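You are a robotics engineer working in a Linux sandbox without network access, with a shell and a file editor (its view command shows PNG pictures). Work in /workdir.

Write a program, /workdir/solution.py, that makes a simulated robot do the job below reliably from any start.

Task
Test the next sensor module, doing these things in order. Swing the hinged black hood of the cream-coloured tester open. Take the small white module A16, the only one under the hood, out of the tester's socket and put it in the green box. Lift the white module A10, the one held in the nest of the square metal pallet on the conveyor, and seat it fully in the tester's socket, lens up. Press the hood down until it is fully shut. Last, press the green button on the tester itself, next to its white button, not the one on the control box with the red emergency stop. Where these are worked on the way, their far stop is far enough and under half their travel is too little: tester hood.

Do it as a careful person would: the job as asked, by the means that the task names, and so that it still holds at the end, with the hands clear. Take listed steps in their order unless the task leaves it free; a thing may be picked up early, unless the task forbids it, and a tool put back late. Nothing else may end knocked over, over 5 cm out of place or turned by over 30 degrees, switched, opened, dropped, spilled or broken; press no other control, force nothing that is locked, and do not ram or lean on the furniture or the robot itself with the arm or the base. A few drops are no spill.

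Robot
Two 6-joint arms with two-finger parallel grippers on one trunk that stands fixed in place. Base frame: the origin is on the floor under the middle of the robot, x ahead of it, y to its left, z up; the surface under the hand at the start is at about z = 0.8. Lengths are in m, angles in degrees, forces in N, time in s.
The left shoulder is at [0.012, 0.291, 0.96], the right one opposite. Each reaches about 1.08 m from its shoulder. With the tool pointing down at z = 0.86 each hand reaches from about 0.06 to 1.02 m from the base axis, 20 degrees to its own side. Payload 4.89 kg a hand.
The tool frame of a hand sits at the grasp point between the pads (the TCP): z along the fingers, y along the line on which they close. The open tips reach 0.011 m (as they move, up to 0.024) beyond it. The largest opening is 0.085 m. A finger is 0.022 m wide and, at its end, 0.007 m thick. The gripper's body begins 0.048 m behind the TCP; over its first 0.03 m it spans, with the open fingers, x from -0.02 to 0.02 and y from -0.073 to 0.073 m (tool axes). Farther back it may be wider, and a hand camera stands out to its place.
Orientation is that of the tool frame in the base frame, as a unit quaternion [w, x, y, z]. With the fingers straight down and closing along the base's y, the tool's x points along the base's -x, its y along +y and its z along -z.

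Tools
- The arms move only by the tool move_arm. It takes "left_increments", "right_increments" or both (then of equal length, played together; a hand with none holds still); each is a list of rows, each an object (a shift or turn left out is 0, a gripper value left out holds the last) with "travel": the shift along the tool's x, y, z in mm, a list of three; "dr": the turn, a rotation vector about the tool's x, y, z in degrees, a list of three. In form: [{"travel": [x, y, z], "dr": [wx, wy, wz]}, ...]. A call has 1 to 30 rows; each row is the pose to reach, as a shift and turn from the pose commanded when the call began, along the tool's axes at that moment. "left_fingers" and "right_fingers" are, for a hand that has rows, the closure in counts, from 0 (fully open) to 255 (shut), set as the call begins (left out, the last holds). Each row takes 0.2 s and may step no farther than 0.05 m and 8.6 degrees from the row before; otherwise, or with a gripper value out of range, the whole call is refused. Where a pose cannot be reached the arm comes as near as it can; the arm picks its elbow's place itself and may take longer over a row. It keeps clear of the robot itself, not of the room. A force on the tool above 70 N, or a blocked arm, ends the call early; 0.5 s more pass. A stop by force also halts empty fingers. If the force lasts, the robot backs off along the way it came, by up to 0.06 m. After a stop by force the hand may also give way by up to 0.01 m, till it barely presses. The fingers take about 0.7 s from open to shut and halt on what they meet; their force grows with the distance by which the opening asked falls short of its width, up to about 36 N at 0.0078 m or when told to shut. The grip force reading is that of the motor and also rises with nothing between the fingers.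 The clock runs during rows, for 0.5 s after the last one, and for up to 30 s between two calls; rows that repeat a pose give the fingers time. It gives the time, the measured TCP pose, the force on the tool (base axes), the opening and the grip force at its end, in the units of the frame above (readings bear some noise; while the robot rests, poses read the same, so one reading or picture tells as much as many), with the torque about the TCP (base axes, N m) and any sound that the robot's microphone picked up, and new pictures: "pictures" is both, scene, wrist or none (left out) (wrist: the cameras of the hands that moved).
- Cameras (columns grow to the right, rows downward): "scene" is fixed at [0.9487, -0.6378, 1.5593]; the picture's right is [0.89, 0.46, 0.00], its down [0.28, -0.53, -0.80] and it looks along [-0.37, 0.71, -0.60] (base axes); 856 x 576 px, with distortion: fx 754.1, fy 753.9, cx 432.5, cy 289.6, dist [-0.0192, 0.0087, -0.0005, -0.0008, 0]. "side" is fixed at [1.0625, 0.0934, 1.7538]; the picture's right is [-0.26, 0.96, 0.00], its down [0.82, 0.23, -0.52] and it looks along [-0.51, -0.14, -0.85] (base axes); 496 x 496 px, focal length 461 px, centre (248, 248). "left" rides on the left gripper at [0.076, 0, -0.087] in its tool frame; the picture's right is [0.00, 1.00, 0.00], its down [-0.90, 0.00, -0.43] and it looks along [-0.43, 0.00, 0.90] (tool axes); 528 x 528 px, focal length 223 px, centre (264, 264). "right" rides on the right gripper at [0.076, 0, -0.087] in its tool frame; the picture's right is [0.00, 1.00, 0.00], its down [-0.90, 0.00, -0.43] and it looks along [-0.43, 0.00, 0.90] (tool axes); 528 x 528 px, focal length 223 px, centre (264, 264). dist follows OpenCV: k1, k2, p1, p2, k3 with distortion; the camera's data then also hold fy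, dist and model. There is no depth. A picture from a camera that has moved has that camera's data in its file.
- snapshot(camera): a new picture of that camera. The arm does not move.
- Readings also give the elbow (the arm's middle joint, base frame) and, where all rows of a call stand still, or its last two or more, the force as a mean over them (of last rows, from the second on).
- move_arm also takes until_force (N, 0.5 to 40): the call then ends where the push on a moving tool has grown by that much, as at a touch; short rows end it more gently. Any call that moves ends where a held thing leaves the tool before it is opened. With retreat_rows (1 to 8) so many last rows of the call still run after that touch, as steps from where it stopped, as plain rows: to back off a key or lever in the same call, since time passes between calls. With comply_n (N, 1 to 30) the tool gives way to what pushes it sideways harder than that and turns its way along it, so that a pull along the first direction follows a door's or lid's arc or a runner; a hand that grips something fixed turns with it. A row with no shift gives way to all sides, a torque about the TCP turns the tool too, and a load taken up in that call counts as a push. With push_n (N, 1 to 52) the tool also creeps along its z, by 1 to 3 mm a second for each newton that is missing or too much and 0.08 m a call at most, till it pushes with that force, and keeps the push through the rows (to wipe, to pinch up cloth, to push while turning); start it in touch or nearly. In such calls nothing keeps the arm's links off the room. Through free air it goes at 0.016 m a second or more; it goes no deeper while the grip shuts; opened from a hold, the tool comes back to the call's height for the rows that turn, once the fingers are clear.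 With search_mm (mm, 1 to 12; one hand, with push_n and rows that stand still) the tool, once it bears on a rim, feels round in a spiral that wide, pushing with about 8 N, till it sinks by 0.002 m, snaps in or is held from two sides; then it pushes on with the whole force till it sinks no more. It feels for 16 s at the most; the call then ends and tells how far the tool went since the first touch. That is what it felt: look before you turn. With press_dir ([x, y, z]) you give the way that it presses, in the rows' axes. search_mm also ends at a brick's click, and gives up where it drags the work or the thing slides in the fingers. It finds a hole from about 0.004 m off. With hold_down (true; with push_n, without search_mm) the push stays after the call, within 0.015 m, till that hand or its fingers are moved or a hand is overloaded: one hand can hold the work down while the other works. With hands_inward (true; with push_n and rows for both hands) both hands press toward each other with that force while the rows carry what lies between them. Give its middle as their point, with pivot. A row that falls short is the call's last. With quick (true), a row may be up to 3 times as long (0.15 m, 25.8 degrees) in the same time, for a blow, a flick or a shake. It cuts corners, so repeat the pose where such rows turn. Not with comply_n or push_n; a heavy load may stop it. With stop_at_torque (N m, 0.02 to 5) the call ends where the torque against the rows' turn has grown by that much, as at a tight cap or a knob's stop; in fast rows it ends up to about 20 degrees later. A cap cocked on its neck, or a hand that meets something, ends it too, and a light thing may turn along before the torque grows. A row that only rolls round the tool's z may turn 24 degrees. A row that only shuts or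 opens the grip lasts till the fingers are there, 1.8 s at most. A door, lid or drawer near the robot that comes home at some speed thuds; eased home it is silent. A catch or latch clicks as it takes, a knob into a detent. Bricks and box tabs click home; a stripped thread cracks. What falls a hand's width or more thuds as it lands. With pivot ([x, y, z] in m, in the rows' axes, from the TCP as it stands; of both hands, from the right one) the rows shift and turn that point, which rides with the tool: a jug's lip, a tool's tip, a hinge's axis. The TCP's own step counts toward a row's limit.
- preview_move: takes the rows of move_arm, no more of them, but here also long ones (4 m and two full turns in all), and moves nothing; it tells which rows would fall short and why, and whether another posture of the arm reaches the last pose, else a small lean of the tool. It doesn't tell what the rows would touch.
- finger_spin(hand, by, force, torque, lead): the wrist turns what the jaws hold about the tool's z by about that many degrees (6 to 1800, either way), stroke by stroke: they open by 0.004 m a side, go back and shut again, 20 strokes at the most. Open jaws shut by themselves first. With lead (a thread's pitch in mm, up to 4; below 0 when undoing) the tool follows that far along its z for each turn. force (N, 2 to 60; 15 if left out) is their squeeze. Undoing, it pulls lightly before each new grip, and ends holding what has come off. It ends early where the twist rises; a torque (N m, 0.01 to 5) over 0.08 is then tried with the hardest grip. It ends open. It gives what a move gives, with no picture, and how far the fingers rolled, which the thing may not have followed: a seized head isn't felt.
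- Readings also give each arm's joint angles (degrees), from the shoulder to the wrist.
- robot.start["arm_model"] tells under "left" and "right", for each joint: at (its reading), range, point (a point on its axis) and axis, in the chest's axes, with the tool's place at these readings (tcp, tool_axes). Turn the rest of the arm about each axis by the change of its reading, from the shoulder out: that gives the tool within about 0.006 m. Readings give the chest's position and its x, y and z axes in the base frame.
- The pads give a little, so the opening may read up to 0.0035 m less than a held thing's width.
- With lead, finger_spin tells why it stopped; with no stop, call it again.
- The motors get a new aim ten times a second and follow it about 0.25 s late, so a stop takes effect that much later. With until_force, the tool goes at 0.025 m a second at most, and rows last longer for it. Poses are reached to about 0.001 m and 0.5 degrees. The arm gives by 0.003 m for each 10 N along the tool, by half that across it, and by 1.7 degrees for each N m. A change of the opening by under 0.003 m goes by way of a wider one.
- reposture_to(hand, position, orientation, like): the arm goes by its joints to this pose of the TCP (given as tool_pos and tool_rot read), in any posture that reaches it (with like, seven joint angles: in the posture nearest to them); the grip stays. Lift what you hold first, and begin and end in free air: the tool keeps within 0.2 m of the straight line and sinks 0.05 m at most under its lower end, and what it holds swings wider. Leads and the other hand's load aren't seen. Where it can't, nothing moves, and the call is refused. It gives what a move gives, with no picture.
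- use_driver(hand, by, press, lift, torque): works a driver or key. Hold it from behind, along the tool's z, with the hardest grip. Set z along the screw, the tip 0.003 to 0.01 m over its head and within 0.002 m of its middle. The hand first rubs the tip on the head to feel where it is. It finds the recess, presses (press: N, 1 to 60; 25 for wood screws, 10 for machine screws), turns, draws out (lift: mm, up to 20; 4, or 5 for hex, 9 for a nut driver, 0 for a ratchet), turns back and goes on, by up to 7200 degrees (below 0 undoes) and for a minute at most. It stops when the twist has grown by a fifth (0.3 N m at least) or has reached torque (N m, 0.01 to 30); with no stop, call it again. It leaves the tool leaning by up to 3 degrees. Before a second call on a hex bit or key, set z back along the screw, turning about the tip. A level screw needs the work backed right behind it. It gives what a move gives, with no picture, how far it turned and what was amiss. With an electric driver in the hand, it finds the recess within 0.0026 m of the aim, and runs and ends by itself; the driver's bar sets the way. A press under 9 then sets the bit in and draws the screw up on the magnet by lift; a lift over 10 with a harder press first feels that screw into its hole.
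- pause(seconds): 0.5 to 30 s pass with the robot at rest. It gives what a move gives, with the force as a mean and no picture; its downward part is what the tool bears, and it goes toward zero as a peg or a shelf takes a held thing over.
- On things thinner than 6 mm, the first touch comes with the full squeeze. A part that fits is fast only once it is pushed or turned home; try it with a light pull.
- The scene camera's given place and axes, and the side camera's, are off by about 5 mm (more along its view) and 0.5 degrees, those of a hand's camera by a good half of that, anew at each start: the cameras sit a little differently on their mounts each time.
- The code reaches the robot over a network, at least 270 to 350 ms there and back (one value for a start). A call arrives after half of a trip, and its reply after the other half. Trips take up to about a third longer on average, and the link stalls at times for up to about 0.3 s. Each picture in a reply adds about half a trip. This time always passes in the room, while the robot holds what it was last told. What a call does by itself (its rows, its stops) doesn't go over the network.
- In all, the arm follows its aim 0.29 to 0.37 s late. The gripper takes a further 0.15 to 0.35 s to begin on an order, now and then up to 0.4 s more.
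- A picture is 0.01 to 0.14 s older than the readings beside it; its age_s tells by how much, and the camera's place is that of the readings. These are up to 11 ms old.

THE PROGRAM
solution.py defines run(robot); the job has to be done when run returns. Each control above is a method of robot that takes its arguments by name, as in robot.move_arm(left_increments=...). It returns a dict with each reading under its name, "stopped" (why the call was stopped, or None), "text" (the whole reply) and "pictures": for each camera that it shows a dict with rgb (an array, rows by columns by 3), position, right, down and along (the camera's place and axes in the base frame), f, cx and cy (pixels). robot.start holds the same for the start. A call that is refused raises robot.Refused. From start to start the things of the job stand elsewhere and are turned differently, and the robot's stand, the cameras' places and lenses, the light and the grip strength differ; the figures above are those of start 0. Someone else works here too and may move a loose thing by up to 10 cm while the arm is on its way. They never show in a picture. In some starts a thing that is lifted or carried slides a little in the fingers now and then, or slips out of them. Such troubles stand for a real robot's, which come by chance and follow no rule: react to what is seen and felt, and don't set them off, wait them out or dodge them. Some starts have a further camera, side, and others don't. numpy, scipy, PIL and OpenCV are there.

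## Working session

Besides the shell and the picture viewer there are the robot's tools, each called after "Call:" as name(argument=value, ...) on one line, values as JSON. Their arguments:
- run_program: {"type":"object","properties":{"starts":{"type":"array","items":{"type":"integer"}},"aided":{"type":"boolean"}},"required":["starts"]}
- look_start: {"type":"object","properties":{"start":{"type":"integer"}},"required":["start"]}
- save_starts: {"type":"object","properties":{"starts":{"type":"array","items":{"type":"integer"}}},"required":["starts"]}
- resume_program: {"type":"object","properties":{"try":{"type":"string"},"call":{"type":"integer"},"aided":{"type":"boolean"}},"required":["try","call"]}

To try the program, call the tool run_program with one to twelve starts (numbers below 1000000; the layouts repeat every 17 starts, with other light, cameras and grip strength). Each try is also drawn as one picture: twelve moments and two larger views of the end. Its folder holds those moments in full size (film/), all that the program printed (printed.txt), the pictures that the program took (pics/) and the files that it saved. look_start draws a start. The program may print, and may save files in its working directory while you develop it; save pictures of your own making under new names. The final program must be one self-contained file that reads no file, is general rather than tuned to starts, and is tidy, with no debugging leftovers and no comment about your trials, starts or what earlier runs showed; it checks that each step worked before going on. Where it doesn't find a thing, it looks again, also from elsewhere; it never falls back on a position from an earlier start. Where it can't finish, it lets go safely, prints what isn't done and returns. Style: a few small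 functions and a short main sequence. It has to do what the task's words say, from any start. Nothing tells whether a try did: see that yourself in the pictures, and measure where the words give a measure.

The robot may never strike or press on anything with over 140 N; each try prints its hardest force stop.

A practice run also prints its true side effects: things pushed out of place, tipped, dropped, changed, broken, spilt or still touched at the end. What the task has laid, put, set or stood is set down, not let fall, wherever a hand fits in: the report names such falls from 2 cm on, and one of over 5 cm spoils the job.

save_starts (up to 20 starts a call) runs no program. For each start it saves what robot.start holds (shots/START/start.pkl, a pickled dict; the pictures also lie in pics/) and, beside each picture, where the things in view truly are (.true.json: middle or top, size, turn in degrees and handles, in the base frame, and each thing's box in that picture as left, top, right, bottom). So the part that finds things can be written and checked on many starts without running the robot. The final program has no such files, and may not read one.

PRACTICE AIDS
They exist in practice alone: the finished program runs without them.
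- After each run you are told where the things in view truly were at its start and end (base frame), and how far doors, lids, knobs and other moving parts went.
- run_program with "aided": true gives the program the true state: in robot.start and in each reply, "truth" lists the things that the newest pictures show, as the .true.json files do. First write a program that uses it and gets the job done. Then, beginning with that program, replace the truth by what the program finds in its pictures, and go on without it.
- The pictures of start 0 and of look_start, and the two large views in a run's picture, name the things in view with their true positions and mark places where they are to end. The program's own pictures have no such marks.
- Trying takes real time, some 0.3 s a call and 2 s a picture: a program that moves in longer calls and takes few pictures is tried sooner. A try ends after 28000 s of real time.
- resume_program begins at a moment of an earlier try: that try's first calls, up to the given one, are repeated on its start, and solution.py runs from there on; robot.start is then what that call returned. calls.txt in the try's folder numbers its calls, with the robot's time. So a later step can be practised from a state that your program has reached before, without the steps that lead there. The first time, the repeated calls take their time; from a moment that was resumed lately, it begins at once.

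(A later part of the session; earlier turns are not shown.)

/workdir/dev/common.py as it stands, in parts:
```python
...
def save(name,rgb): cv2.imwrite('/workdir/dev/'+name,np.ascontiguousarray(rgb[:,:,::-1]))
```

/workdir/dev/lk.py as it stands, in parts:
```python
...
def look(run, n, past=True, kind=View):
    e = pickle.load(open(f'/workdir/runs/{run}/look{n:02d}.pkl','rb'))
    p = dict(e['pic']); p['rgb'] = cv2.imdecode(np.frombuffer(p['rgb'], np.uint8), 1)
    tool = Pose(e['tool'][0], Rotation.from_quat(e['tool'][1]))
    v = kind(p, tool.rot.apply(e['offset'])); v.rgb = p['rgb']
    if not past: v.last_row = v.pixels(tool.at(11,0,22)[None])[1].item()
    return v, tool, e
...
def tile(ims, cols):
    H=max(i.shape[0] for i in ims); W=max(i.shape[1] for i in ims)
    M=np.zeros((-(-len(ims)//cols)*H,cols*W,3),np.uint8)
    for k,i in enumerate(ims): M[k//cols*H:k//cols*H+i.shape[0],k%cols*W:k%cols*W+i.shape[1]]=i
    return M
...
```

Call:
run_program(starts=[0,1,3,7,10,12,13,16], aided=true)

```text
start 0: the program ran to its end; ended at 307 s after 127 calls; force stops 0; side effects: none; picture: runs/011_start0/film.png
truly, at the start (base frame, m): tester hood middle [0.668, -0.105, 0.868], turned to -0.0 degrees (shut 0.0, open 105.0); green pass box middle [0.39, -0.015, 0.817], turned -10.0 degrees; sensor module middle [0.889, 0.268, 0.963], turned -90.0 degrees; tester socket top [0.672, -0.105, 0.844], turned -90.0 degrees; test button middle [0.542, -0.155, 0.843], slid to -0.0 (shut 0.0, open 0.003); emergency stop button middle [0.56, -0.372, 0.881], slid to 0.0 (shut 0.0, open 0.007); feed button middle [0.544, -0.305, 0.855], slid to -0.0 (shut 0.0, open 0.003); return button middle [0.544, -0.252, 0.855], slid to -0.0 (shut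 0.0, open 0.003); nest switch middle [0.595, -0.25, 0.861], turned to 0.0 degrees (shut 0.0, open 90.0); main switch middle [0.65, -0.372, 0.862], turned to 90.0 degrees (shut 0.0, open 90.0); store button middle [0.542, -0.122, 0.843], slid to -0.0 (shut 0.0, open 0.003); sensor module middle [0.567, 0.131, 0.819], turned -89.0 degrees; sensor module middle [0.568, 0.077, 0.819], turned -89.0 degrees; sensor module middle [0.569, 0.023, 0.819], turned -89.0 degrees; trim dial middle [0.55, -0.068, 0.849], turned to 0.0 degrees (shut -90.0, open 90.0); sensor module middle [0.621, 0.133, 0.819], turned -89.0 degrees
truly, at the end (base frame, m): tester hood middle [0.668, -0.105, 0.868], turned to -0.0 degrees (shut 0.0, open 105.0); sensor module middle [0.39, -0.016, 0.818], turned -90.0 degrees; green pass box middle [0.39, -0.015, 0.817], turned -10.0 degrees; sensor module middle [0.673, -0.105, 0.858], turned -90.0 degrees; tester socket top [0.672, -0.105, 0.844], turned -90.0 degrees; test button middle [0.542, -0.155, 0.843], slid to -0.0 (shut 0.0, open 0.003); trim dial middle [0.55, -0.068, 0.849], turned to 0.0 degrees (shut -90.0, open 90.0); store button middle [0.542, -0.122, 0.843], slid to -0.0 (shut 0.0, open 0.003); nest switch middle [0.595, -0.25, 0.861], turned to 0.0 degrees (shut 0.0, open 90.0); return button middle [0.544, -0.252, 0.855], slid to -0.0 (shut 0.0, open 0.003); sensor module middle [0.569, 0.023, 0.819], turned -89.0 degrees; feed button middle [0.544, -0.305, 0.855], slid to -0.0 (shut 0.0, open 0.003); sensor module middle [0.568, 0.077, 0.819], turned -89.0 degrees; black module tray middle [0.595, 0.078, 0.807], turned -89.0 degrees; sensor module middle [0.621, 0.133, 0.819], turned -89.0 degrees; sensor module middle [0.567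, 0.131, 0.819], turned -89.0 degrees
truly, parts that move: tester hood turns from 0 (shut) to 105 (open) degrees: -0 at the start, -0 to 105 on the way, -0 at the end; test button slides from 0 (shut) to 3 (open) mm: -0 at the start, -0 to 2.3 on the way, -0 at the end; emergency stop button slides from 0 (shut) to 7 (open) mm: 0 at the start, 0 to 0 on the way, 0 at the end; feed button slides from 0 (shut) to 3 (open) mm: -0 at the start, -0 to -0 on the way, -0 at the end; return button slides from 0 (shut) to 3 (open) mm: -0 at the start, -0 to -0 on the way, -0 at the end; nest switch turns from 0 (shut) to 90 (open) degrees: 0 at the start, 0 to 0 on the way, 0 at the end; main switch turns from 0 (shut) to 90 (open) degrees: 90 at the start, 90 to 90 on the way, 90 at the end; store button slides from 0 (shut) to 3 (open) mm: -0 at the start, -0 to -0 on the way, -0 at the end
The job is done.

start 1: the program ran to its end; ended at 296 s after 124 calls; force stops 0; side effects: none; picture: runs/011_start1/film.png
truly, at the start (base frame, m): tester hood middle [0.618, -0.055, 0.868], turned to -0.0 degrees (shut 0.0, open 105.0); green pass box middle [0.295, -0.025, 0.817], turned -168.0 degrees; sensor module middle [0.839, 0.318, 0.963], turned -90.0 degrees; tester socket top [0.622, -0.055, 0.844], turned -90.0 degrees; test button middle [0.492, -0.105, 0.843], slid to -0.0 (shut 0.0, open 0.003); nest switch middle [0.545, -0.2, 0.861], turned to 0.0 degrees (shut 0.0, open 90.0); return button middle [0.494, -0.202, 0.855], slid to -0.0 (shut 0.0, open 0.003); emergency stop button middle [0.51, -0.322, 0.881], slid to 0.0 (shut 0.0, open 0.007); feed button middle [0.494, -0.255, 0.855], slid to -0.0 (shut 0.0, open 0.003); main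 switch middle [0.6, -0.322, 0.862], turned to 90.0 degrees (shut 0.0, open 90.0); store button middle [0.492, -0.072, 0.843], slid to -0.0 (shut 0.0, open 0.003); sensor module middle [0.517, 0.181, 0.819], turned -89.0 degrees; trim dial middle [0.5, -0.018, 0.849], turned to 0.0 degrees (shut -90.0, open 90.0); sensor module middle [0.518, 0.127, 0.819], turned -89.0 degrees; sensor module middle [0.571, 0.183, 0.819], turned -89.0 degrees; sensor module middle [0.519, 0.073, 0.819], turned -89.0 degrees
truly, at the end (base frame, m): tester hood middle [0.618, -0.055, 0.868], turned to -0.0 degrees (shut 0.0, open 105.0); sensor module middle [0.297, -0.024, 0.818], turned -89.0 degrees; green pass box middle [0.295, -0.025, 0.817], turned -168.0 degrees; sensor module middle [0.622, -0.056, 0.858], turned -89.0 degrees; tester socket top [0.622, -0.055, 0.844], turned -90.0 degrees; test button middle [0.492, -0.105, 0.843], slid to -0.0 (shut 0.0, open 0.003); trim dial middle [0.5, -0.018, 0.849], turned to 0.0 degrees (shut -90.0, open 90.0); store button middle [0.492, -0.072, 0.843], slid to -0.0 (shut 0.0, open 0.003); nest switch middle [0.545, -0.2, 0.861], turned to 0.0 degrees (shut 0.0, open 90.0); return button middle [0.494, -0.202, 0.855], slid to -0.0 (shut 0.0, open 0.003); sensor module middle [0.519, 0.073, 0.819], turned -89.0 degrees; feed button middle [0.494, -0.255, 0.855], slid to -0.0 (shut 0.0, open 0.003); sensor module middle [0.518, 0.127, 0.819], turned -89.0 degrees; black module tray middle [0.545, 0.128, 0.807], turned -89.0 degrees; sensor module middle [0.571, 0.183, 0.819], turned -89.0 degrees; sensor module middle [0.517, 0.181, 0.819], turned -89.0 degrees
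truly, parts that move: tester hood turns from 0 (shut) to 105 (open) degrees: -0 at the start, -0 to 105 on the way, -0 at the end; test button slides from 0 (shut) to 3 (open) mm: -0 at the start, -0 to 2.4 on the way, -0 at the end; nest switch turns from 0 (shut) to 90 (open) degrees: 0 at the start, 0 to 0 on the way, 0 at the end; return button slides from 0 (shut) to 3 (open) mm: -0 at the start, -0 to -0 on the way, -0 at the end; emergency stop button slides from 0 (shut) to 7 (open) mm: 0 at the start, 0 to 0 on the way, 0 at the end; feed button slides from 0 (shut) to 3 (open) mm: -0 at the start, -0 to -0 on the way, -0 at the end; main switch turns from 0 (shut) to 90 (open) degrees: 90 at the start, 90 to 90 on the way, 90 at the end; store button slides from 0 (shut) to 3 (open) mm: -0 at the start, -0 to -0 on the way, -0 at the end
The job is done.

start 3: the program ran to its end; ended at 267 s after 111 calls; force stops 0; side effects: none; picture: runs/011_start3/film.png
truly, at the start (base frame, m): tester hood middle [0.618, -0.005, 0.868], turned to -0.0 degrees (shut 0.0, open 105.0); green pass box middle [0.28, 0.079, 0.817], turned -143.0 degrees; sensor module middle [0.839, 0.368, 0.963], turned -90.0 degrees; tester socket top [0.622, -0.005, 0.844], turned -90.0 degrees; test button middle [0.492, -0.055, 0.843], slid to -0.0 (shut 0.0, open 0.003); nest switch middle [0.545, -0.15, 0.861], turned to 0.0 degrees (shut 0.0, open 90.0); emergency stop button middle [0.51, -0.272, 0.881], slid to 0.0 (shut 0.0, open 0.007); return button middle [0.494, -0.152, 0.855], slid to -0.0 (shut 0.0, open 0.003); feed button middle [0.494, -0.205, 0.855], slid to -0.0 (shut 0.0, open 0.003); main switch middle [0.6, -0.272, 0.862], turned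 to 90.0 degrees (shut 0.0, open 90.0); store button middle [0.492, -0.022, 0.843], slid to -0.0 (shut 0.0, open 0.003); trim dial middle [0.5, 0.032, 0.849], turned to 0.0 degrees (shut -90.0, open 90.0); sensor module middle [0.518, 0.177, 0.819], turned -89.0 degrees; sensor module middle [0.519, 0.123, 0.819], turned -89.0 degrees; sensor module middle [0.517, 0.231, 0.819], turned -89.0 degrees; black module tray middle [0.545, 0.178, 0.807], turned -89.0 degrees
truly, at the end (base frame, m): tester hood middle [0.618, -0.005, 0.868], turned to -0.0 degrees (shut 0.0, open 105.0); sensor module middle [0.281, 0.078, 0.818], turned -90.0 degrees; green pass box middle [0.28, 0.079, 0.817], turned -143.0 degrees; sensor module middle [0.623, -0.004, 0.858], turned -90.0 degrees; tester socket top [0.622, -0.005, 0.844], turned -90.0 degrees; test button middle [0.492, -0.055, 0.843], slid to -0.0 (shut 0.0, open 0.003); trim dial middle [0.5, 0.032, 0.849], turned to 0.0 degrees (shut -90.0, open 90.0); store button middle [0.492, -0.022, 0.843], slid to -0.0 (shut 0.0, open 0.003); nest switch middle [0.545, -0.15, 0.861], turned to 0.0 degrees (shut 0.0, open 90.0); return button middle [0.494, -0.152, 0.855], slid to -0.0 (shut 0.0, open 0.003); sensor module middle [0.519, 0.123, 0.819], turned -89.0 degrees; feed button middle [0.494, -0.205, 0.855], slid to -0.0 (shut 0.0, open 0.003); sensor module middle [0.518, 0.177, 0.819], turned -89.0 degrees; black module tray middle [0.545, 0.178, 0.807], turned -89.0 degrees; sensor module middle [0.571, 0.233, 0.819], turned -89.0 degrees; sensor module middle [0.517, 0.231, 0.819], turned -89.0 degrees
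truly, parts that move: tester hood turns from 0 (shut) to 105 (open) degrees: -0 at the start, -0 to 105 on the way, -0 at the end; test button slides from 0 (shut) to 3 (open) mm: -0 at the start, -0 to 2.4 on the way, -0 at the end; nest switch turns from 0 (shut) to 90 (open) degrees: 0 at the start, 0 to 0 on the way, 0 at the end; emergency stop button slides from 0 (shut) to 7 (open) mm: 0 at the start, 0 to 0 on the way, 0 at the end; return button slides from 0 (shut) to 3 (open) mm: -0 at the start, -0 to -0 on the way, -0 at the end; feed button slides from 0 (shut) to 3 (open) mm: -0 at the start, -0 to -0 on the way, -0 at the end; main switch turns from 0 (shut) to 90 (open) degrees: 90 at the start, 90 to 90 on the way, 90 at the end; store button slides from 0 (shut) to 3 (open) mm: -0 at the start, -0 to -0 on the way, -0 at the end
The job is done.

start 7: the program ran to its end; ended at 298 s after 125 calls; force stops 0; side effects: none; picture: runs/011_start7/film.png
truly, at the start (base frame, m): tester hood middle [0.618, -0.005, 0.868], turned to -0.0 degrees (shut 0.0, open 105.0); green pass box middle [0.273, 0.058, 0.817], turned -109.0 degrees; sensor module middle [0.839, 0.368, 0.963], turned -90.0 degrees; tester socket top [0.622, -0.005, 0.844], turned -90.0 degrees; test button middle [0.492, -0.055, 0.843], slid to -0.0 (shut 0.0, open 0.003); nest switch middle [0.545, -0.15, 0.861], turned to 0.0 degrees (shut 0.0, open 90.0); emergency stop button middle [0.51, -0.272, 0.881], slid to 0.0 (shut 0.0, open 0.007); return button middle [0.494, -0.152, 0.855], slid to -0.0 (shut 0.0, open 0.003); feed button middle [0.494, -0.205, 0.855], slid to -0.0 (shut 0.0, open 0.003); main switch middle [0.6, -0.272, 0.862],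 turned to 90.0 degrees (shut 0.0, open 90.0); store button middle [0.492, -0.022, 0.843], slid to -0.0 (shut 0.0, open 0.003); trim dial middle [0.5, 0.032, 0.849], turned to 0.0 degrees (shut -90.0, open 90.0); sensor module middle [0.517, 0.231, 0.819], turned -88.0 degrees; sensor module middle [0.518, 0.177, 0.819], turned -88.0 degrees; sensor module middle [0.519, 0.123, 0.819], turned -88.0 degrees; sensor module middle [0.571, 0.233, 0.819], turned -88.0 degrees
truly, at the end (base frame, m): tester hood middle [0.618, -0.005, 0.868], turned to -0.0 degrees (shut 0.0, open 105.0); green pass box middle [0.273, 0.058, 0.817], turned -109.0 degrees; sensor module middle [0.621, -0.004, 0.858], turned -90.0 degrees; tester socket top [0.622, -0.005, 0.844], turned -90.0 degrees; test button middle [0.492, -0.055, 0.843], slid to -0.0 (shut 0.0, open 0.003); trim dial middle [0.5, 0.032, 0.849], turned to 0.0 degrees (shut -90.0, open 90.0); store button middle [0.492, -0.022, 0.843], slid to -0.0 (shut 0.0, open 0.003); nest switch middle [0.545, -0.15, 0.861], turned to 0.0 degrees (shut 0.0, open 90.0); return button middle [0.494, -0.152, 0.855], slid to -0.0 (shut 0.0, open 0.003); sensor module middle [0.519, 0.123, 0.819], turned -88.0 degrees; feed button middle [0.494, -0.205, 0.855], slid to -0.0 (shut 0.0, open 0.003); sensor module middle [0.518, 0.177, 0.819], turned -88.0 degrees; black module tray middle [0.545, 0.178, 0.807], turned -88.0 degrees; sensor module middle [0.571, 0.233, 0.819], turned -88.0 degrees; sensor module middle [0.517, 0.231, 0.819], turned -88.0 degrees; emergency stop button middle [0.51, -0.272, 0.881], slid to 0.0 (shut 0.0, open 0.007)
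truly, parts that move: tester hood turns from 0 (shut) to 105 (open) degrees: -0 at the start, -0 to 105 on the way, -0 at the end; test button slides from 0 (shut) to 3 (open) mm: -0 at the start, -0 to 2.4 on the way, -0 at the end; nest switch turns from 0 (shut) to 90 (open) degrees: 0 at the start, 0 to 0 on the way, 0 at the end; emergency stop button slides from 0 (shut) to 7 (open) mm: 0 at the start, 0 to 0 on the way, 0 at the end; return button slides from 0 (shut) to 3 (open) mm: -0 at the start, -0 to -0 on the way, -0 at the end; feed button slides from 0 (shut) to 3 (open) mm: -0 at the start, -0 to -0 on the way, -0 at the end; main switch turns from 0 (shut) to 90 (open) degrees: 90 at the start, 90 to 90 on the way, 90 at the end; store button slides from 0 (shut) to 3 (open) mm: -0 at the start, -0 to -0 on the way, -0 at the end
The job is done.

start 10: the program ran to its end; ended at 243 s after 99 calls; force stops 0; side effects: none; picture: runs/011_start10/film.png
truly, at the start (base frame, m): tester hood middle [0.618, -0.055, 0.868], turned to -0.0 degrees (shut 0.0, open 105.0); green pass box middle [0.391, 0.062, 0.817], turned 150.0 degrees; sensor module middle [0.839, 0.318, 0.963], turned -90.0 degrees; tester socket top [0.622, -0.055, 0.844], turned -90.0 degrees; test button middle [0.492, -0.105, 0.843], slid to -0.0 (shut 0.0, open 0.003); nest switch middle [0.545, -0.2, 0.861], turned to 0.0 degrees (shut 0.0, open 90.0); emergency stop button middle [0.51, -0.322, 0.881], slid to 0.0 (shut 0.0, open 0.007); return button middle [0.494, -0.202, 0.855], slid to -0.0 (shut 0.0, open 0.003); feed button middle [0.494, -0.255, 0.855], slid to -0.0 (shut 0.0, open 0.003); main switch middle [0.6, -0.322, 0.862], turned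 to 90.0 degrees (shut 0.0, open 90.0); store button middle [0.492, -0.072, 0.843], slid to -0.0 (shut 0.0, open 0.003); trim dial middle [0.5, -0.018, 0.849], turned to 0.0 degrees (shut -90.0, open 90.0); sensor module middle [0.517, 0.181, 0.819], turned -89.0 degrees; sensor module middle [0.518, 0.127, 0.819], turned -89.0 degrees; sensor module middle [0.571, 0.183, 0.819], turned -89.0 degrees; sensor module middle [0.519, 0.073, 0.819], turned -89.0 degrees
truly, at the end (base frame, m): tester hood middle [0.618, -0.055, 0.868], turned to -0.0 degrees (shut 0.0, open 105.0); sensor module middle [0.392, 0.063, 0.818], turned -90.0 degrees; green pass box middle [0.391, 0.062, 0.817], turned 150.0 degrees; sensor module middle [0.622, -0.056, 0.858], turned -90.0 degrees; tester socket top [0.622, -0.055, 0.844], turned -90.0 degrees; test button middle [0.492, -0.105, 0.843], slid to -0.0 (shut 0.0, open 0.003); trim dial middle [0.5, -0.018, 0.849], turned to 0.0 degrees (shut -90.0, open 90.0); store button middle [0.492, -0.072, 0.843], slid to -0.0 (shut 0.0, open 0.003); nest switch middle [0.545, -0.2, 0.861], turned to 0.0 degrees (shut 0.0, open 90.0); return button middle [0.494, -0.202, 0.855], slid to -0.0 (shut 0.0, open 0.003); sensor module middle [0.519, 0.073, 0.819], turned -89.0 degrees; feed button middle [0.494, -0.255, 0.855], slid to -0.0 (shut 0.0, open 0.003); sensor module middle [0.518, 0.127, 0.819], turned -89.0 degrees; black module tray middle [0.545, 0.128, 0.807], turned -89.0 degrees; sensor module middle [0.517, 0.181, 0.819], turned -89.0 degrees; sensor module middle [0.571, 0.183, 0.819], turned -89.0 degrees
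truly, parts that move: tester hood turns from 0 (shut) to 105 (open) degrees: -0 at the start, -0 to 105 on the way, -0 at the end; test button slides from 0 (shut) to 3 (open) mm: -0 at the start, -0 to -0 on the way, -0 at the end; nest switch turns from 0 (shut) to 90 (open) degrees: 0 at the start, 0 to 0 on the way, 0 at the end; emergency stop button slides from 0 (shut) to 7 (open) mm: 0 at the start, 0 to 0 on the way, 0 at the end; return button slides from 0 (shut) to 3 (open) mm: -0 at the start, -0 to -0 on the way, -0 at the end; feed button slides from 0 (shut) to 3 (open) mm: -0 at the start, -0 to -0 on the way, -0 at the end; main switch turns from 0 (shut) to 90 (open) degrees: 90 at the start, 90 to 90 on the way, 90 at the end; store button slides from 0 (shut) to 3 (open) mm: -0 at the start, -0 to -0 on the way, -0 at the end
Stopped: stopped in row 16 (right hand): the held thing left the tool; the commanded pose is now the measured one. Not done: shut the hood, press the green button.

start 12: the program ran to its end; ended at 385 s after 155 calls; force stops 0; side effects: module was pushed out of place; picture: runs/011_start12/film.png
truly, at the start (base frame, m): tester hood middle [0.618, -0.055, 0.868], turned to -0.0 degrees (shut 0.0, open 105.0); green pass box middle [0.312, -0.067, 0.817], turned 95.0 degrees; sensor module middle [0.839, 0.318, 0.963], turned -90.0 degrees; tester socket top [0.622, -0.055, 0.844], turned -90.0 degrees; test button middle [0.492, -0.105, 0.843], slid to -0.0 (shut 0.0, open 0.003); emergency stop button middle [0.51, -0.322, 0.881], slid to 0.0 (shut 0.0, open 0.007); nest switch middle [0.545, -0.2, 0.861], turned to 0.0 degrees (shut 0.0, open 90.0); main switch middle [0.6, -0.322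, 0.862], turned to 90.0 degrees (shut 0.0, open 90.0); feed button middle [0.494, -0.255, 0.855], slid to -0.0 (shut 0.0, open 0.003); return button middle [0.494, -0.202, 0.855], slid to -0.0 (shut 0.0, open 0.003); sensor module middle [0.518, 0.127, 0.819], turned -89.0 degrees; sensor module middle [0.517, 0.181, 0.819], turned -89.0 degrees; trim dial middle [0.5, -0.018, 0.849], turned to 0.0 degrees (shut -90.0, open 90.0); sensor module middle [0.519, 0.073, 0.819], turned -89.0 degrees; sensor module middle [0.571, 0.183, 0.819], turned -89.0 degrees; black module tray middle [0.545, 0.128, 0.807], turned -89.0 degrees
truly, at the end (base frame, m): tester hood middle [0.618, -0.055, 0.868], turned to -0.0 degrees (shut 0.0, open 105.0); green pass box middle [0.312, -0.067, 0.817], turned 95.0 degrees; sensor module middle [0.837, 0.317, 0.964], turned -91.0 degrees; tester socket top [0.622, -0.055, 0.844], turned -90.0 degrees; test button middle [0.492, -0.105, 0.843], slid to -0.0 (shut 0.0, open 0.003); sensor module middle [0.621, -0.054, 0.858], turned -90.0 degrees; trim dial middle [0.5, -0.018, 0.849], turned to 0.0 degrees (shut -90.0, open 90.0); store button middle [0.492, -0.072, 0.843], slid to -0.0 (shut 0.0, open 0.003); nest switch middle [0.545, -0.2, 0.861], turned to 0.0 degrees (shut 0.0, open 90.0); return button middle [0.494, -0.202, 0.855], slid to -0.0 (shut 0.0, open 0.003); sensor module middle [0.519, 0.073, 0.819], turned -89.0 degrees; feed button middle [0.494, -0.255, 0.855], slid to -0.0 (shut 0.0, open 0.003); sensor module middle [0.518, 0.127, 0.819], turned -89.0 degrees; black module tray middle [0.545, 0.128, 0.807], turned -89.0 degrees; sensor module middle [0.571, 0.183, 0.819], turned -89.0 degrees; sensor module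 middle [0.517, 0.181, 0.819], turned -89.0 degrees
truly, parts that move: tester hood turns from 0 (shut) to 105 (open) degrees: -0 at the start, -0 to 105 on the way, -0 at the end; test button slides from 0 (shut) to 3 (open) mm: -0 at the start, -0 to 2.4 on the way, -0 at the end; emergency stop button slides from 0 (shut) to 7 (open) mm: 0 at the start, 0 to 0 on the way, 0 at the end; nest switch turns from 0 (shut) to 90 (open) degrees: 0 at the start, 0 to 0 on the way, 0 at the end; main switch turns from 0 (shut) to 90 (open) degrees: 90 at the start, 90 to 90 on the way, 90 at the end; feed button slides from 0 (shut) to 3 (open) mm: -0 at the start, -0 to -0 on the way, -0 at the end; return button slides from 0 (shut) to 3 (open) mm: -0 at the start, -0 to -0 on the way, -0 at the end; trim dial turns from -90 (shut) to 90 (open) degrees: 0 at the start, 0 to 0 on the way, 0 at the end
The job is done.

start 13: the program ran to its end; ended at 137 s after 44 calls; force stops 0; side effects: none; picture: runs/011_start13/film.png
truly, at the start (base frame, m): tester hood middle [0.618, -0.005, 0.868], turned to -0.0 degrees (shut 0.0, open 105.0); green pass box middle [0.378, 0.023, 0.817], turned 92.0 degrees; sensor module middle [0.839, 0.368, 0.963], turned -90.0 degrees; tester socket top [0.622, -0.005, 0.844], turned -90.0 degrees; test button middle [0.492, -0.055, 0.843], slid to -0.0 (shut 0.0, open 0.003); emergency stop button middle [0.51, -0.272, 0.881], slid to 0.0 (shut 0.0, open 0.007); trim dial middle [0.5, 0.032, 0.849], turned to 0.0 degrees (shut -90.0, open 90.0); nest switch middle [0.545, -0.15, 0.861], turned to 0.0 degrees (shut 0.0, open 90.0); feed button middle [0.494, -0.205, 0.855], slid to -0.0 (shut 0.0,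 open 0.003); return button middle [0.494, -0.152, 0.855], slid to -0.0 (shut 0.0, open 0.003); sensor module middle [0.518, 0.177, 0.819], turned -89.0 degrees; sensor module middle [0.519, 0.123, 0.819], turned -89.0 degrees; sensor module middle [0.517, 0.231, 0.819], turned -89.0 degrees; main switch middle [0.6, -0.272, 0.862], turned to 90.0 degrees (shut 0.0, open 90.0); black module tray middle [0.545, 0.178, 0.807], turned -89.0 degrees; store button middle [0.492, -0.022, 0.843], slid to -0.0 (shut 0.0, open 0.003)
truly, at the end (base frame, m): tester hood middle [0.696, -0.005, 0.879], turned to 105.0 degrees (shut 0.0, open 105.0); sensor module middle [0.447, 0.032, 0.81], turned 94.0 degrees; green pass box middle [0.378, 0.023, 0.817], turned 92.0 degrees; sensor module middle [0.839, 0.368, 0.963], turned -90.0 degrees; tester socket top [0.622, -0.005, 0.844], turned -90.0 degrees; test button middle [0.492, -0.055, 0.843], slid to -0.0 (shut 0.0, open 0.003); trim dial middle [0.5, 0.032, 0.849], turned to 0.0 degrees (shut -90.0, open 90.0); store button middle [0.492, -0.022, 0.843], slid to -0.0 (shut 0.0, open 0.003); nest switch middle [0.545, -0.15, 0.861], turned to 0.0 degrees (shut 0.0, open 90.0); return button middle [0.494, -0.152, 0.855], slid to -0.0 (shut 0.0, open 0.003); sensor module middle [0.519, 0.123, 0.819], turned -89.0 degrees; feed button middle [0.494, -0.205, 0.855], slid to -0.0 (shut 0.0, open 0.003); sensor module middle [0.518, 0.177, 0.819], turned -89.0 degrees; black module tray middle [0.545, 0.178, 0.807], turned -89.0 degrees; sensor module middle [0.571, 0.233, 0.819], turned -89.0 degrees; main switch middle [0.6, -0.272, 0.862], turned to 90.0 degrees (shut 0.0, open 90.0)
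truly, parts that move: tester hood turns from 0 (shut) to 105 (open) degrees: -0 at the start, -0 to 105 on the way, 105 at the end; test button slides from 0 (shut) to 3 (open) mm: -0 at the start, -0 to -0 on the way, -0 at the end; emergency stop button slides from 0 (shut) to 7 (open) mm: 0 at the start, 0 to 0 on the way, 0 at the end; trim dial turns from -90 (shut) to 90 (open) degrees: 0 at the start, 0 to 0 on the way, 0 at the end; nest switch turns from 0 (shut) to 90 (open) degrees: 0 at the start, 0 to 0 on the way, 0 at the end; feed button slides from 0 (shut) to 3 (open) mm: -0 at the start, -0 to -0 on the way, -0 at the end; return button slides from 0 (shut) to 3 (open) mm: -0 at the start, -0 to -0 on the way, -0 at the end; main switch turns from 0 (shut) to 90 (open) degrees: 90 at the start, 90 to 90 on the way, 90 at the end
Stopped: the module is lost, or lies where the arm cannot get at it. Not done: put A16 in the green box, seat A10, shut the hood, press the green button.

start 16: the program ran to its end; ended at 671 s after 244 calls; force stops 0; side effects: none; picture: runs/011_start16/film.png
truly, at the start (base frame, m): tester hood middle [0.618, -0.055, 0.868], turned to -0.0 degrees (shut 0.0, open 105.0); green pass box middle [0.345, -0.067, 0.817], turned 67.0 degrees; sensor module middle [0.839, 0.318, 0.963], turned -90.0 degrees; tester socket top [0.622, -0.055, 0.844], turned -90.0 degrees; test button middle [0.492, -0.105, 0.843], slid to -0.0 (shut 0.0, open 0.003); main switch middle [0.6, -0.322, 0.862], turned to 90.0 degrees (shut 0.0, open 90.0); emergency stop button middle [0.51, -0.322, 0.881], slid to 0.0 (shut 0.0, open 0.007); sensor module middle [0.517, 0.181, 0.819], turned -89.0 degrees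; sensor module middle [0.518, 0.127, 0.819], turned -89.0 degrees; feed button middle [0.494, -0.255, 0.855], slid to -0.0 (shut 0.0, open 0.003); nest switch middle [0.545, -0.2, 0.861], turned to 0.0 degrees (shut 0.0, open 90.0); sensor module middle [0.571, 0.183, 0.819], turned -89.0 degrees; red reject box middle [0.534, -0.525, 0.817], turned -93.0 degrees; black module tray middle [0.545, 0.128, 0.807], turned -89.0 degrees; sensor module middle [0.519, 0.073, 0.819], turned -89.0 degrees; return button middle [0.494, -0.202, 0.855], slid to -0.0 (shut 0.0, open 0.003)
truly, at the end (base frame, m): tester hood middle [0.618, -0.055, 0.868], turned to -0.0 degrees (shut 0.0, open 105.0); green pass box middle [0.345, -0.067, 0.817], turned 67.0 degrees; sensor module middle [0.622, -0.055, 0.858], turned -90.0 degrees; tester socket top [0.622, -0.055, 0.844], turned -90.0 degrees; test button middle [0.492, -0.105, 0.843], slid to -0.0 (shut 0.0, open 0.003); trim dial middle [0.5, -0.018, 0.849], turned to 0.0 degrees (shut -90.0, open 90.0); store button middle [0.492, -0.072, 0.843], slid to -0.0 (shut 0.0, open 0.003); nest switch middle [0.545, -0.2, 0.861], turned to 0.0 degrees (shut 0.0, open 90.0); return button middle [0.494, -0.202, 0.855], slid to -0.0 (shut 0.0, open 0.003); sensor module middle [0.519, 0.073, 0.819], turned -89.0 degrees; sensor module middle [0.518, 0.127, 0.819], turned -89.0 degrees; feed button middle [0.494, -0.255, 0.855], slid to -0.0 (shut 0.0, open 0.003); black module tray middle [0.545, 0.128, 0.807], turned -89.0 degrees; sensor module middle [0.571, 0.183, 0.819], turned -89.0 degrees; sensor module middle [0.517, 0.181, 0.819], turned -89.0 degrees; emergency stop button middle [0.51, -0.322, 0.881], slid to 0.0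 (shut 0.0, open 0.007)
truly, parts that move: tester hood turns from 0 (shut) to 105 (open) degrees: -0 at the start, -0 to 105 on the way, -0 at the end; test button slides from 0 (shut) to 3 (open) mm: -0 at the start, -0 to 2.4 on the way, -0 at the end; main switch turns from 0 (shut) to 90 (open) degrees: 90 at the start, 90 to 90 on the way, 90 at the end; emergency stop button slides from 0 (shut) to 7 (open) mm: 0 at the start, 0 to 0 on the way, 0 at the end; feed button slides from 0 (shut) to 3 (open) mm: -0 at the start, -0 to -0 on the way, -0 at the end; nest switch turns from 0 (shut) to 90 (open) degrees: 0 at the start, 0 to 0 on the way, 0 at the end; return button slides from 0 (shut) to 3 (open) mm: -0 at the start, -0 to -0 on the way, -0 at the end; curing box lid turns from 0 (shut) to 105 (open) degrees: -0 at the start, -0 to -0 on the way, -0 at the end
The job is done.
```

```bash
cd /workdir/runs; cat > ../dev/lg.sh <<'E'
#!/bin/bash
# usage: lg.sh run from to
awk -v a=${2:-0} -v b=${3:-99999} '/^t=/{t=substr($1,3)+0} t>=a && t<=b' /workdir/runs/$1/log.txt | sed -E 's/ \[\(\[[-0-9., ]+\], [-0-9.]+\)\]$//; s/ +/ /g; s/\[ /[/g; s/ \]/]/g; s/stopped in row [0-9]+ \((left|right) hand\)://' | cut -c1-${4:-170}
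E
chmod +x ../dev/lg.sh; ../dev/lg.sh 011_start10 225; echo ======; ../dev/lg.sh 011_start13 68
```

```text
t=229.2 r [0.6973 -0.0558 0.9854] err [1.7 -0.4 4.5] [-0.4 -0.4 0.1] F [0.1, -0.3, 0.1] w 0.019 
t=232.3 r [0.7071 -0.0558 0.9487] err [2.4 -0.5 3.9] [-0.3 -0.3 0.1] F [1.2, -0.1, 0.0] w 0.019 
t=234.6 r [0.7071 -0.0558 0.9487] err [0.6 -0.3 3.4] [-0.3 -0. -0.3] F [-5.9, -0.7, 0.0] w 0.0081 
t=238.6 r [0.5578 -0.0551 0.8867] err [21.1 -1.1 42.8] [-0.3 -0.1 0.2] F [0.4, 0.5, 0.6] w 0.0 click  the held thing left the tool
< swing_hood raised Unfinished(' the held thing left the tool; the commanded pose is now the measured one')
t=240.9 r [0.5789 -0.0562 0.9295] err [1. -0.2 0.4] [0. 0. 0.] F [-0.9, 1.2, 0.0] w 0.0101 
t=243.2 r [0.5789 -0.0562 0.9745] err [1.4 -0.2 0.3] [0. 0. 0.] F [0.0, -0.4, 0.1] w 0.0101 
======
t=69.5 r [0.4019 0.0247 0.889] err [35. -17. 2.2] [0.1 -0.1 0.] F [-0.5, 0.4, 0.1] w 0.0  the held thing left the tool
> recover
t=72.5 r [0.4019 0.0247 0.999] err [1. -0.6 0.3] [-0. -0.1 0.] F [0.0, -0.4, -0.3] w 0.0852 
 LOOK 8 [([-43.7, 7.9, 189.4], [0.447, 0.032, 0.81], 94.0, 136)]
 FIT ['MODULE'] [0.4551 0.0325 0.812] yaw 27.8 tilt 131 score 0.47 from [0.457 0.03 0.812]
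 FIT ['MODULE'] [0.4979 -0.0471 0.853] yaw 160.2 tilt 87 score 0.38 from [0.517 -0.03 0.853]
t=81.6 r [0.6219 -0.0054 0.999] err [1. -2.3 -0.] [0. 0. 0.] F [-0.4, 0.8, 0.6] w 0.0852 
 LOOK 9 [([175.9, 39.7, 189.0], [0.447, 0.032, 0.81], 94.0, 136)]
 FIT ['MODULE'] [0.4477 0.031 0.812] yaw -175.6 tilt 136 score 0.55 from [0.442 0.035 0.812]
 FIT ['MODULE'] [6.177e-01 6.000e-04 8.530e-01] yaw -175.9 tilt 153 score 0.41 from [0.617 -0.01 0.853]
 FIT ['MODULE'] [0.4735 0.016 0.853] yaw -90.5 tilt 135 score 0.35 from [0.467 0.02 0.853]
 FIT ['MODULE'] [0.5074 -0.0349 0.853] yaw -1.5 tilt 92 score 0.36 from [0.527 -0.03 0.853]
t=95.6 r [0.4619 -0.0053 0.999] err [1.7 -0.5 -0.2] [-0. -0.1 0.] F [-0.3, -0.3, -0.6] w 0.0852 
> inspect
t=102.0 r [0.4477 0.031 0.882] err [1.3 0.3 1.1] [0. 0. 0.] F [-0.8, 0.3, 0.1] w 0.0852 
 LOOK 10 [([2.0, 0.7, 73.1], [0.447, 0.032, 0.81], 94.0, 136)]
t=105.7 r [0.4027 0.031 0.882] err [2.4 0.1 0.3] [0. -0.1 0.] F [-0.2, 0.3, -0.7] w 0.0852 
 LOOK 11 [([-41.8, 0.9, 72.4], [0.447, 0.032, 0.81], 94.0, 136)]
 FIT ['MODULE'] [0.4463 0.0317 0.812] yaw -179.2 tilt 136 score 0.39 from [0.448 0.031 0.812]
 FIT ['MODULE'] [0.4442 0.0532 0.812] yaw -167.4 tilt 108 score 0.43 from [0.448 0.031 0.812]
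< inspect raised Lost('the module is not to be seen')
t=117.5 r [0.6219 -0.0054 0.999] err [-0.2 -1.6 -1.5] [0. 0. 0.] F [0.4, 0.0, 0.1] w 0.0852 
> inspect
t=121.8 r [0.6223 -0.0051 0.927] err [0.4 -0.7 1.1] [0. -0.1 0.] F [0.5, -0.4, -0.4] w 0.0852 
 LOOK 12 []
t=125.5 r [0.5773 -0.0051 0.927] err [0.9 0.2 -0.3] [0. 0. 0.] F [-0.5, -1.1, 0.2] w 0.0852 
 LOOK 13 [([131.2, 36.9, 116.7], [0.447, 0.032, 0.81], 94.0, 136)]
 FIT ['MODULE'] [0.6323 0.0031 0.857] yaw -0.3 tilt 112 score 0.43 from [0.622 -0.005 0.857]
 FIT ['MODULE'] [0.6272 -0.0054 0.857] yaw -178.9 tilt 118 score 0.37 from [0.622 -0.005 0.857]
< inspect raised Lost('the module is not to be seen')
< recover raised Unfinished('the module is lost, or lies where the arm cannot get at it')
t=134.8 r [0.5773 -0.0051 0.927] err [0.9 0.2 -0.4] [0. 0. 0.] F [0.3, 0.3, -1.2] w 0.0852 
t=137.0 r [0.5773 -0.0051 0.972] err [1.2 -0.5 0.2] [0. 0. 0.] F [-0.4, 0.4, -0.4] w 0.0852 
```

```bash
cd /workdir/dev; ./lg.sh 011_start12 150 290 | grep -v "^t=.*w 0.08"
```

```text
t=150.9 l [0.8367 0.3182 1.0058] err [-0.8 2.1 0.5] [0.2 -0.1 0.1] F [0.4, -0.2, 1.0] w 0.0463 
t=152.5 l [0.8367 0.3182 1.0058] err [0.3 0.1 -0.1] [0.2 -0.1 0.1] F [0.0, 0.2, -0.6] w 0.0463 
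t=155.0 l [0.8367 0.3182 0.9758] err [0.5 0.3 -0.9] [0.2 -0.1 0.1] F [0.1, 1.0, 0.6] w 0.0463 
t=156.6 l [0.8367 0.3182 0.9758] err [-0.4 -0.7 0.8] [0.2 -0.1 0.1] F [-0.5, -0.6, 0.0] w 0.0463 
t=158.2 l [0.8367 0.3182 0.9758] err [-0.4 0.4 -0.1] [0.2 -0.1 0.1] F [-0.2, -0.5, 0.6] w 0.0463 
t=160.5 l [0.8363 0.3186 0.9757] err [0. -0.1 0.3] [0.1 -0.1 0.1] F [-0.4, 1.0, 0.5] w 0.0338 
< close_on True
 LOOK 20 [([-2.7, 0.5, 13.0], [0.839, 0.319, 0.963], -90.0, 0)]
 LOAD [-1. 0. -0.] [-3.2 0. 14.]
t=162.9 l [0.8363 0.3186 0.9877] err [0.9 -0.1 1.] [0.1 -0.1 0.1] F [-0.7, 0.9, 0.2] w 0.0338 
< pick None
> carry_to_tester
t=165.3 l [0.3129 0.4654 0.879] err [475.2 -48.1 138.7] [-0.2 -0.1 0.1] F [0.0, 0.3, 0.4] w 0.0  the held thing left the tool
< carry_to_tester raised Lost('the module has slipped from the fingers')
> recover
 LOOK 21 [([-42.4, -95.6, 95.7], [0.837, 0.317, 0.964], -91.0, 6)]
 FIT ['MODULE'] [0.5671 0.52 0.812] yaw -1.8 tilt 2 score 0.52 from [0.568 0.535 0.812]
 FIT ['MODULE'] [0.7471 0.2106 0.954] yaw 2.5 tilt 85 score 0.39 from [0.762 0.205 0.954]
 FIT ['MODULE'] [0.7049 0.4103 0.812] yaw -0.0 tilt 115 score 0.46 from [0.708 0.43 0.812]
 FIT ['MODULE'] [0.5686 0.1794 0.812] yaw 4.3 tilt 6 score 0.45 from [0.567 0.18 0.812]
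> inspect
 LOOK 22 [([-270.3, -202.5, -80.6], [0.837, 0.317, 0.964], -91.0, 6)]
 LOOK 23 [([-313.3, -202.3, -80.3], [0.837, 0.317, 0.964], -91.0, 6)]
 FIT ['MODULE'] [0.573 0.5179 0.812] yaw -3.7 tilt 2 score 0.63 from [0.567 0.52 0.812]
 FIT ['MODULE'] [0.5747 0.5179 0.812] yaw -2.0 tilt 1 score 0.60 from [0.567 0.52 0.812]
< inspect [0.5701 0.5178 0.8181] yaw -3.2 tilt 1.5 head -3 score 0.61
< recover [0.5701 0.5178 0.8181] yaw -3.2 tilt 1.5 head -3 score 0.61
> pick
> close_on
t=204.8 l [0.5701 0.5178 0.8616] err [1.4 -1.3 -0.3] [-0.1 0. 0.2] F [0.5, -0.3, 1.8] w 0.0458 
t=206.4 l [0.5701 0.5178 0.8616] err [0.3 -0. 0.8] [-0.1 0. 0.2] F [-0.1, -0.8, -0.2] w 0.0458 
t=207.9 l [0.5701 0.5178 0.8616] err [-0.7 -0. -0.2] [-0.1 0. 0.2] F [-0.1, 0.8, -0.1] w 0.0458 
t=210.2 l [0.5701 0.5178 0.8316] err [0.5 -0.2 3.6] [0. 0. 0.2] F [0.3, -0.5, 0.8] w 0.0458  TOUCH
t=211.8 l [0.5706 0.5176 0.8367] err [0. 0.2 -0.1] [-0.1 0. 0.] F [-0.8, 0.9, 0.4] w 0.0458 
< close_on False
t=213.6 l [0.5706 0.5176 0.8367] err [0. 0.2 -0.1] [-0.1 0. 0.] F [0.5, 0.0, 0.2] w 0.0458 
t=215.7 l [0.5706 0.5176 0.8817] err [-0.4 -0.7 -0.2] [-0.1 0. 0.] F [0.6, -0.1, 0.7] w 0.0458 
t=219.7 l [0.5701 0.5178 0.8916] err [-0.4 0.1 -0.2] [-0. 0. -0.3] F [-0.3, -0.7, -0.5] w 0.0458 
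> close_on
t=222.4 l [0.5701 0.5178 0.8616] err [-0.3 0.7 0.] [-0. 0. 0.2] F [0.4, 0.5, 0.9] w 0.0329 
t=224.0 l [0.5701 0.5178 0.8616] err [0.6 -0.6 0.] [-0. 0. 0.2] F [-0.5, 0.3, 0.3] w 0.0329 
t=225.5 l [0.5701 0.5178 0.8616] err [-0.2 -0.5 -0.8] [-0. 0. 0.2] F [0.3, -0.1, -0.3] w 0.0329 
t=228.1 l [0.5701 0.5178 0.8316] err [-0.4 0.7 0.2] [-0. 0. 0.2] F [-0.2, -0.8, -0.4] w 0.0329 
t=229.7 l [0.5701 0.5178 0.8316] err [0.6 0.4 0.4] [-0. 0. 0.2] F [1.0, 0.0, -0.4] w 0.0329 
t=231.2 l [0.5701 0.5178 0.8316] err [-0.4 0.2 -0.6] [-0. 0. 0.2] F [-0.1, 0.9, 0.4] w 0.0329 
t=233.6 l [0.5697 0.518 0.831] err [0.1 0.2 2.4] [-0. 0. 0.2] F [-0.8, -0.1, 6.0] w 0.0221 
< close_on True
 LOOK 24 [([186.9, -277.4, -130.6], [0.837, 0.317, 0.964], -91.0, 6)]
 LOAD [-0.1 -1. -0.] [0.2 -0. 15.3]
t=235.9 l [0.5697 0.518 0.843] err [-0.4 0.2 0.1] [-0. 0. 0.2] F [-0.5, -0.4, 0.9] w 0.0221 
< pick None
> set_straight
t=242.8 l [0.3129 0.4654 0.879] err [1. 0.4 1.5] [0.1 0.2 0.2] F [-0.4, -0.5, 0.0] w 0.0221 
t=245.6 l [0.3129 0.4654 0.879] err [-0.1 -0.6 1.5] [-0. 0.1 -0.1] F [0.6, 0.3, 0.4] w 0.0221 
> put_down
t=249.6 l [0.3129 0.4654 0.81] err [0.7 -0.8 18.6] [-0. 0.1 -0.1] F [0.4, 0.7, 0.0] w 0.0221  TOUCH
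t=251.9 l [0.3136 0.4646 0.8286] err [0. -0.1 0.] [0. 0. 0.] F [0.4, -0.1, 0.2] w 0.0315 
t=254.1 l [0.3136 0.4646 0.8736] err [-1.2 0.2 0.3] [0. 0. 0.] F [-0.3, 1.2, 0.2] w 0.0315 
< put_down [0.31340538 0.46442129 0.8132927]
t=256.9 l [0.3129 0.4654 0.909] err [-1.4 0.7 -0.5] [-0. -0.1 0.1] F [0.4, 0.0, 0.7] w 0.0315 
< set_straight [0.31340538 0.46442129 0.8132927]
> inspect
 LOOK 25 [([-0.4, -1.6, 68.8], [0.313, 0.464, 0.814], -135.0, 0)]
 LOOK 26 [([-45.8, -0.6, 68.5], [0.313, 0.464, 0.814], -135.0, 0)]
 FIT ['MODULE'] [0.3129 0.4647 0.8133] yaw -44.3 tilt 0 score 0.68 from [0.313 0.464 0.813]
 FIT ['MODULE'] [0.3127 0.4647 0.8133] yaw -45.2 tilt 2 score 0.67 from [0.313 0.464 0.813]
< inspect [0.3135 0.4648 0.8121] yaw -45.2 tilt 1.8 head -45 score 0.65
> pick
> close_on
t=275.4 l [0.3135 0.4648 0.8555] err [-0.7 0.8 -0.8] [-0.2 0.2 0.2] F [-0.3, -0.2, 0.2] w 0.0456 
t=277.0 l [0.3135 0.4648 0.8555] err [-0.9 -0.2 0.2] [-0.2 0.2 0.2] F [0.5, 0.0, 0.8] w 0.0456 
t=278.6 l [0.3135 0.4648 0.8555] err [0.3 -0.2 0.2] [-0.2 0.2 0.2] F [0.4, -1.1, 0.8] w 0.0456 
t=281.3 l [0.3135 0.4648 0.8255] err [0.4 -0. -0.8] [-0.2 0.2 0.2] F [0.5, 0.2, 0.1] w 0.0456 
t=282.9 l [0.3135 0.4648 0.8255] err [0.2 -0. 0.3] [-0.2 0.2 0.2] F [-0.9, 0.8, 0.5] w 0.0456 
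t=285.0 l [0.3137 0.4648 0.8258] err [0. 0. 0.] [-0.2 0.2 0.2] F [-0.4, -0.2, -0.1] w 0.0339 
< close_on True
 LOOK 27 [([-0.1, 0.4, 11.8], [0.314, 0.465, 0.814], -135.0, 0)]
 LOAD [-0.7 0.7 -0.] [-0.9 -0. 13.7]
t=287.3 l [0.3137 0.4648 0.8378] err [0.3 -0.1 -0.8] [-0.1 0. 0.2] F [0.1, -0.4, -0.6] w 0.0339 
< pick None
> carry_to_tester
```

```bash
cd /workdir/dev; cat > ev.sh <<'E'
#!/bin/bash
# events of runs: ev.sh prefix
for d in $(ls -d /workdir/runs/$1* | sort -V); do echo "== $(basename $d): $(tail -1 $d/printed.txt | cut -c1-110)"; awk '/^t=/{t=substr($1,3)+0; s=$2} /left the tool|FORCED/{sub(/F \[.*/,""); print "   ",$0} /^< (recover|close_on False|carry_to_tester False|set_straight|pick raised|inspect raised|swing_hood [^T])/{print "   ",t,s,$0}' $d/log.txt | sed -E 's/ +/ /g' | cut -c1-130 | head -${2:-12}; done
E
chmod +x ev.sh; ./ev.sh 011 16
```

```text
== 011_start0: The job is done.
 182.8 l < carry_to_tester False
== 011_start1: The job is done.
 163.8 l < carry_to_tester False
== 011_start3: The job is done.
== 011_start7: The job is done.
 172 l < carry_to_tester False
== 011_start10: Stopped: stopped in row 16 (right hand): the held thing left the tool; the commanded pose is now the measured 
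 t=238.6 r [ 0.5578 -0.0551 0.8867] err [21.1 -1.1 42.8] [-0.3 -0.1 0.2] 
 < swing_hood raised Unfinished('stopped in row 16 (right hand): the held thing left the tool; the commanded pose is now the measu
 238.6 r < swing_hood raised Unfinished('stopped in row 16 (right hand): the held thing left the tool; the commanded pose is now t
== 011_start12: The job is done.
 t=165.3 l [0.3129 0.4654 0.879 ] err [475.2 -48.1 138.7] [-0.2 -0.1 0.1] 
 191.9 l < recover [0.5701 0.5178 0.8181] yaw -3.2 tilt 1.5 head -3 score 0.61
 211.8 l < close_on False
 256.9 l < set_straight [0.31340538 0.46442129 0.8132927 ]
== 011_start13: Stopped: the module is lost, or lies where the arm cannot get at it. Not done: put A16 in the green box, seat 
 t=69.5 r [0.4019 0.0247 0.889 ] err [ 35. -17. 2.2] [ 0.1 -0.1 0. ] 
 105.7 r < inspect raised Lost('the module is not to be seen')
 125.5 r < inspect raised Lost('the module is not to be seen')
 125.5 r < recover raised Unfinished('the module is lost, or lies where the arm cannot get at it')
== 011_start16: The job is done.
 t=176.8 l [0.3133 0.4648 0.879 ] err [284.8 0.8 28.1] [-0.1 -0.2 0.1] 
 203.9 l < recover [0.6621 0.4669 0.8126] yaw 3.4 tilt 3.3 head 3 score 0.65
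 t=233.9 l [0.3133 0.4648 0.879 ] err [225.9 2.5 19.2] [-0. -0.5 -0.2] 
 258.6 l < recover [0.639 0.4635 0.8127] yaw 35.6 tilt 2.4 head 36 score 0.63
 296.1 l < carry_to_tester False
 t=346.7 l [ 0.5711 -0.0554 0.894 ] err [-95.7 6.7 -0.4] [-0.1 0. -0.3] 
 376.5 l < recover [0.4078 0.0071 0.8107] yaw 60.0 tilt 88.6 head -120 score 0.61
 429.2 l < set_straight [0.31227807 0.46366182 0.813468 ]
 480.9 l < set_straight [0.29843157 0.46384466 0.81746161]
 533.6 l < set_straight [0.31354205 0.46409713 0.81344519]
```

```bash
cd /workdir/dev; cat > sv.py <<'E'
from lk import *
run=sys.argv[1]; ims=[]
for a in sys.argv[2:]:
    run,n=(a.split(':') if ':' in a else (run,a))
    v,tool,e=look(run,int(n)); im=v.rgb.copy(); cv2.putText(im,f'{run} {n}',(4,16),0,0.55,(255,255,0),1); ims.append(im)
save('a.png',tile(ims,3 if len(ims)!=4 else 2))
E
grep -n "LOOK" ../runs/011_start12/log.txt | sed -n 17,20p | cut -c1-100; python3 sv.py 011_start12 18 21 22 011_start13:8 10 11
```

```text
77:  LOOK 16 [] [([0.312, -0.067, 0.817], 95.0)]
79:  LOOK 17 [([-216.0, -147.2, 37.1], [0.839, 0.318, 0.963], -90.0, 0)] [([0.312, -0.067, 0.817], 9
81:  LOOK 18 [([-46.1, -97.7, 95.8], [0.839, 0.318, 0.963], -90.0, 0)] [([0.312, -0.067, 0.817], 95.
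84:  LOOK 19 [([-8.2, 3.1, 71.6], [0.839, 0.318, 0.963], -90.0, 0)] [([0.312, -0.067, 0.817], 95.0)]
```

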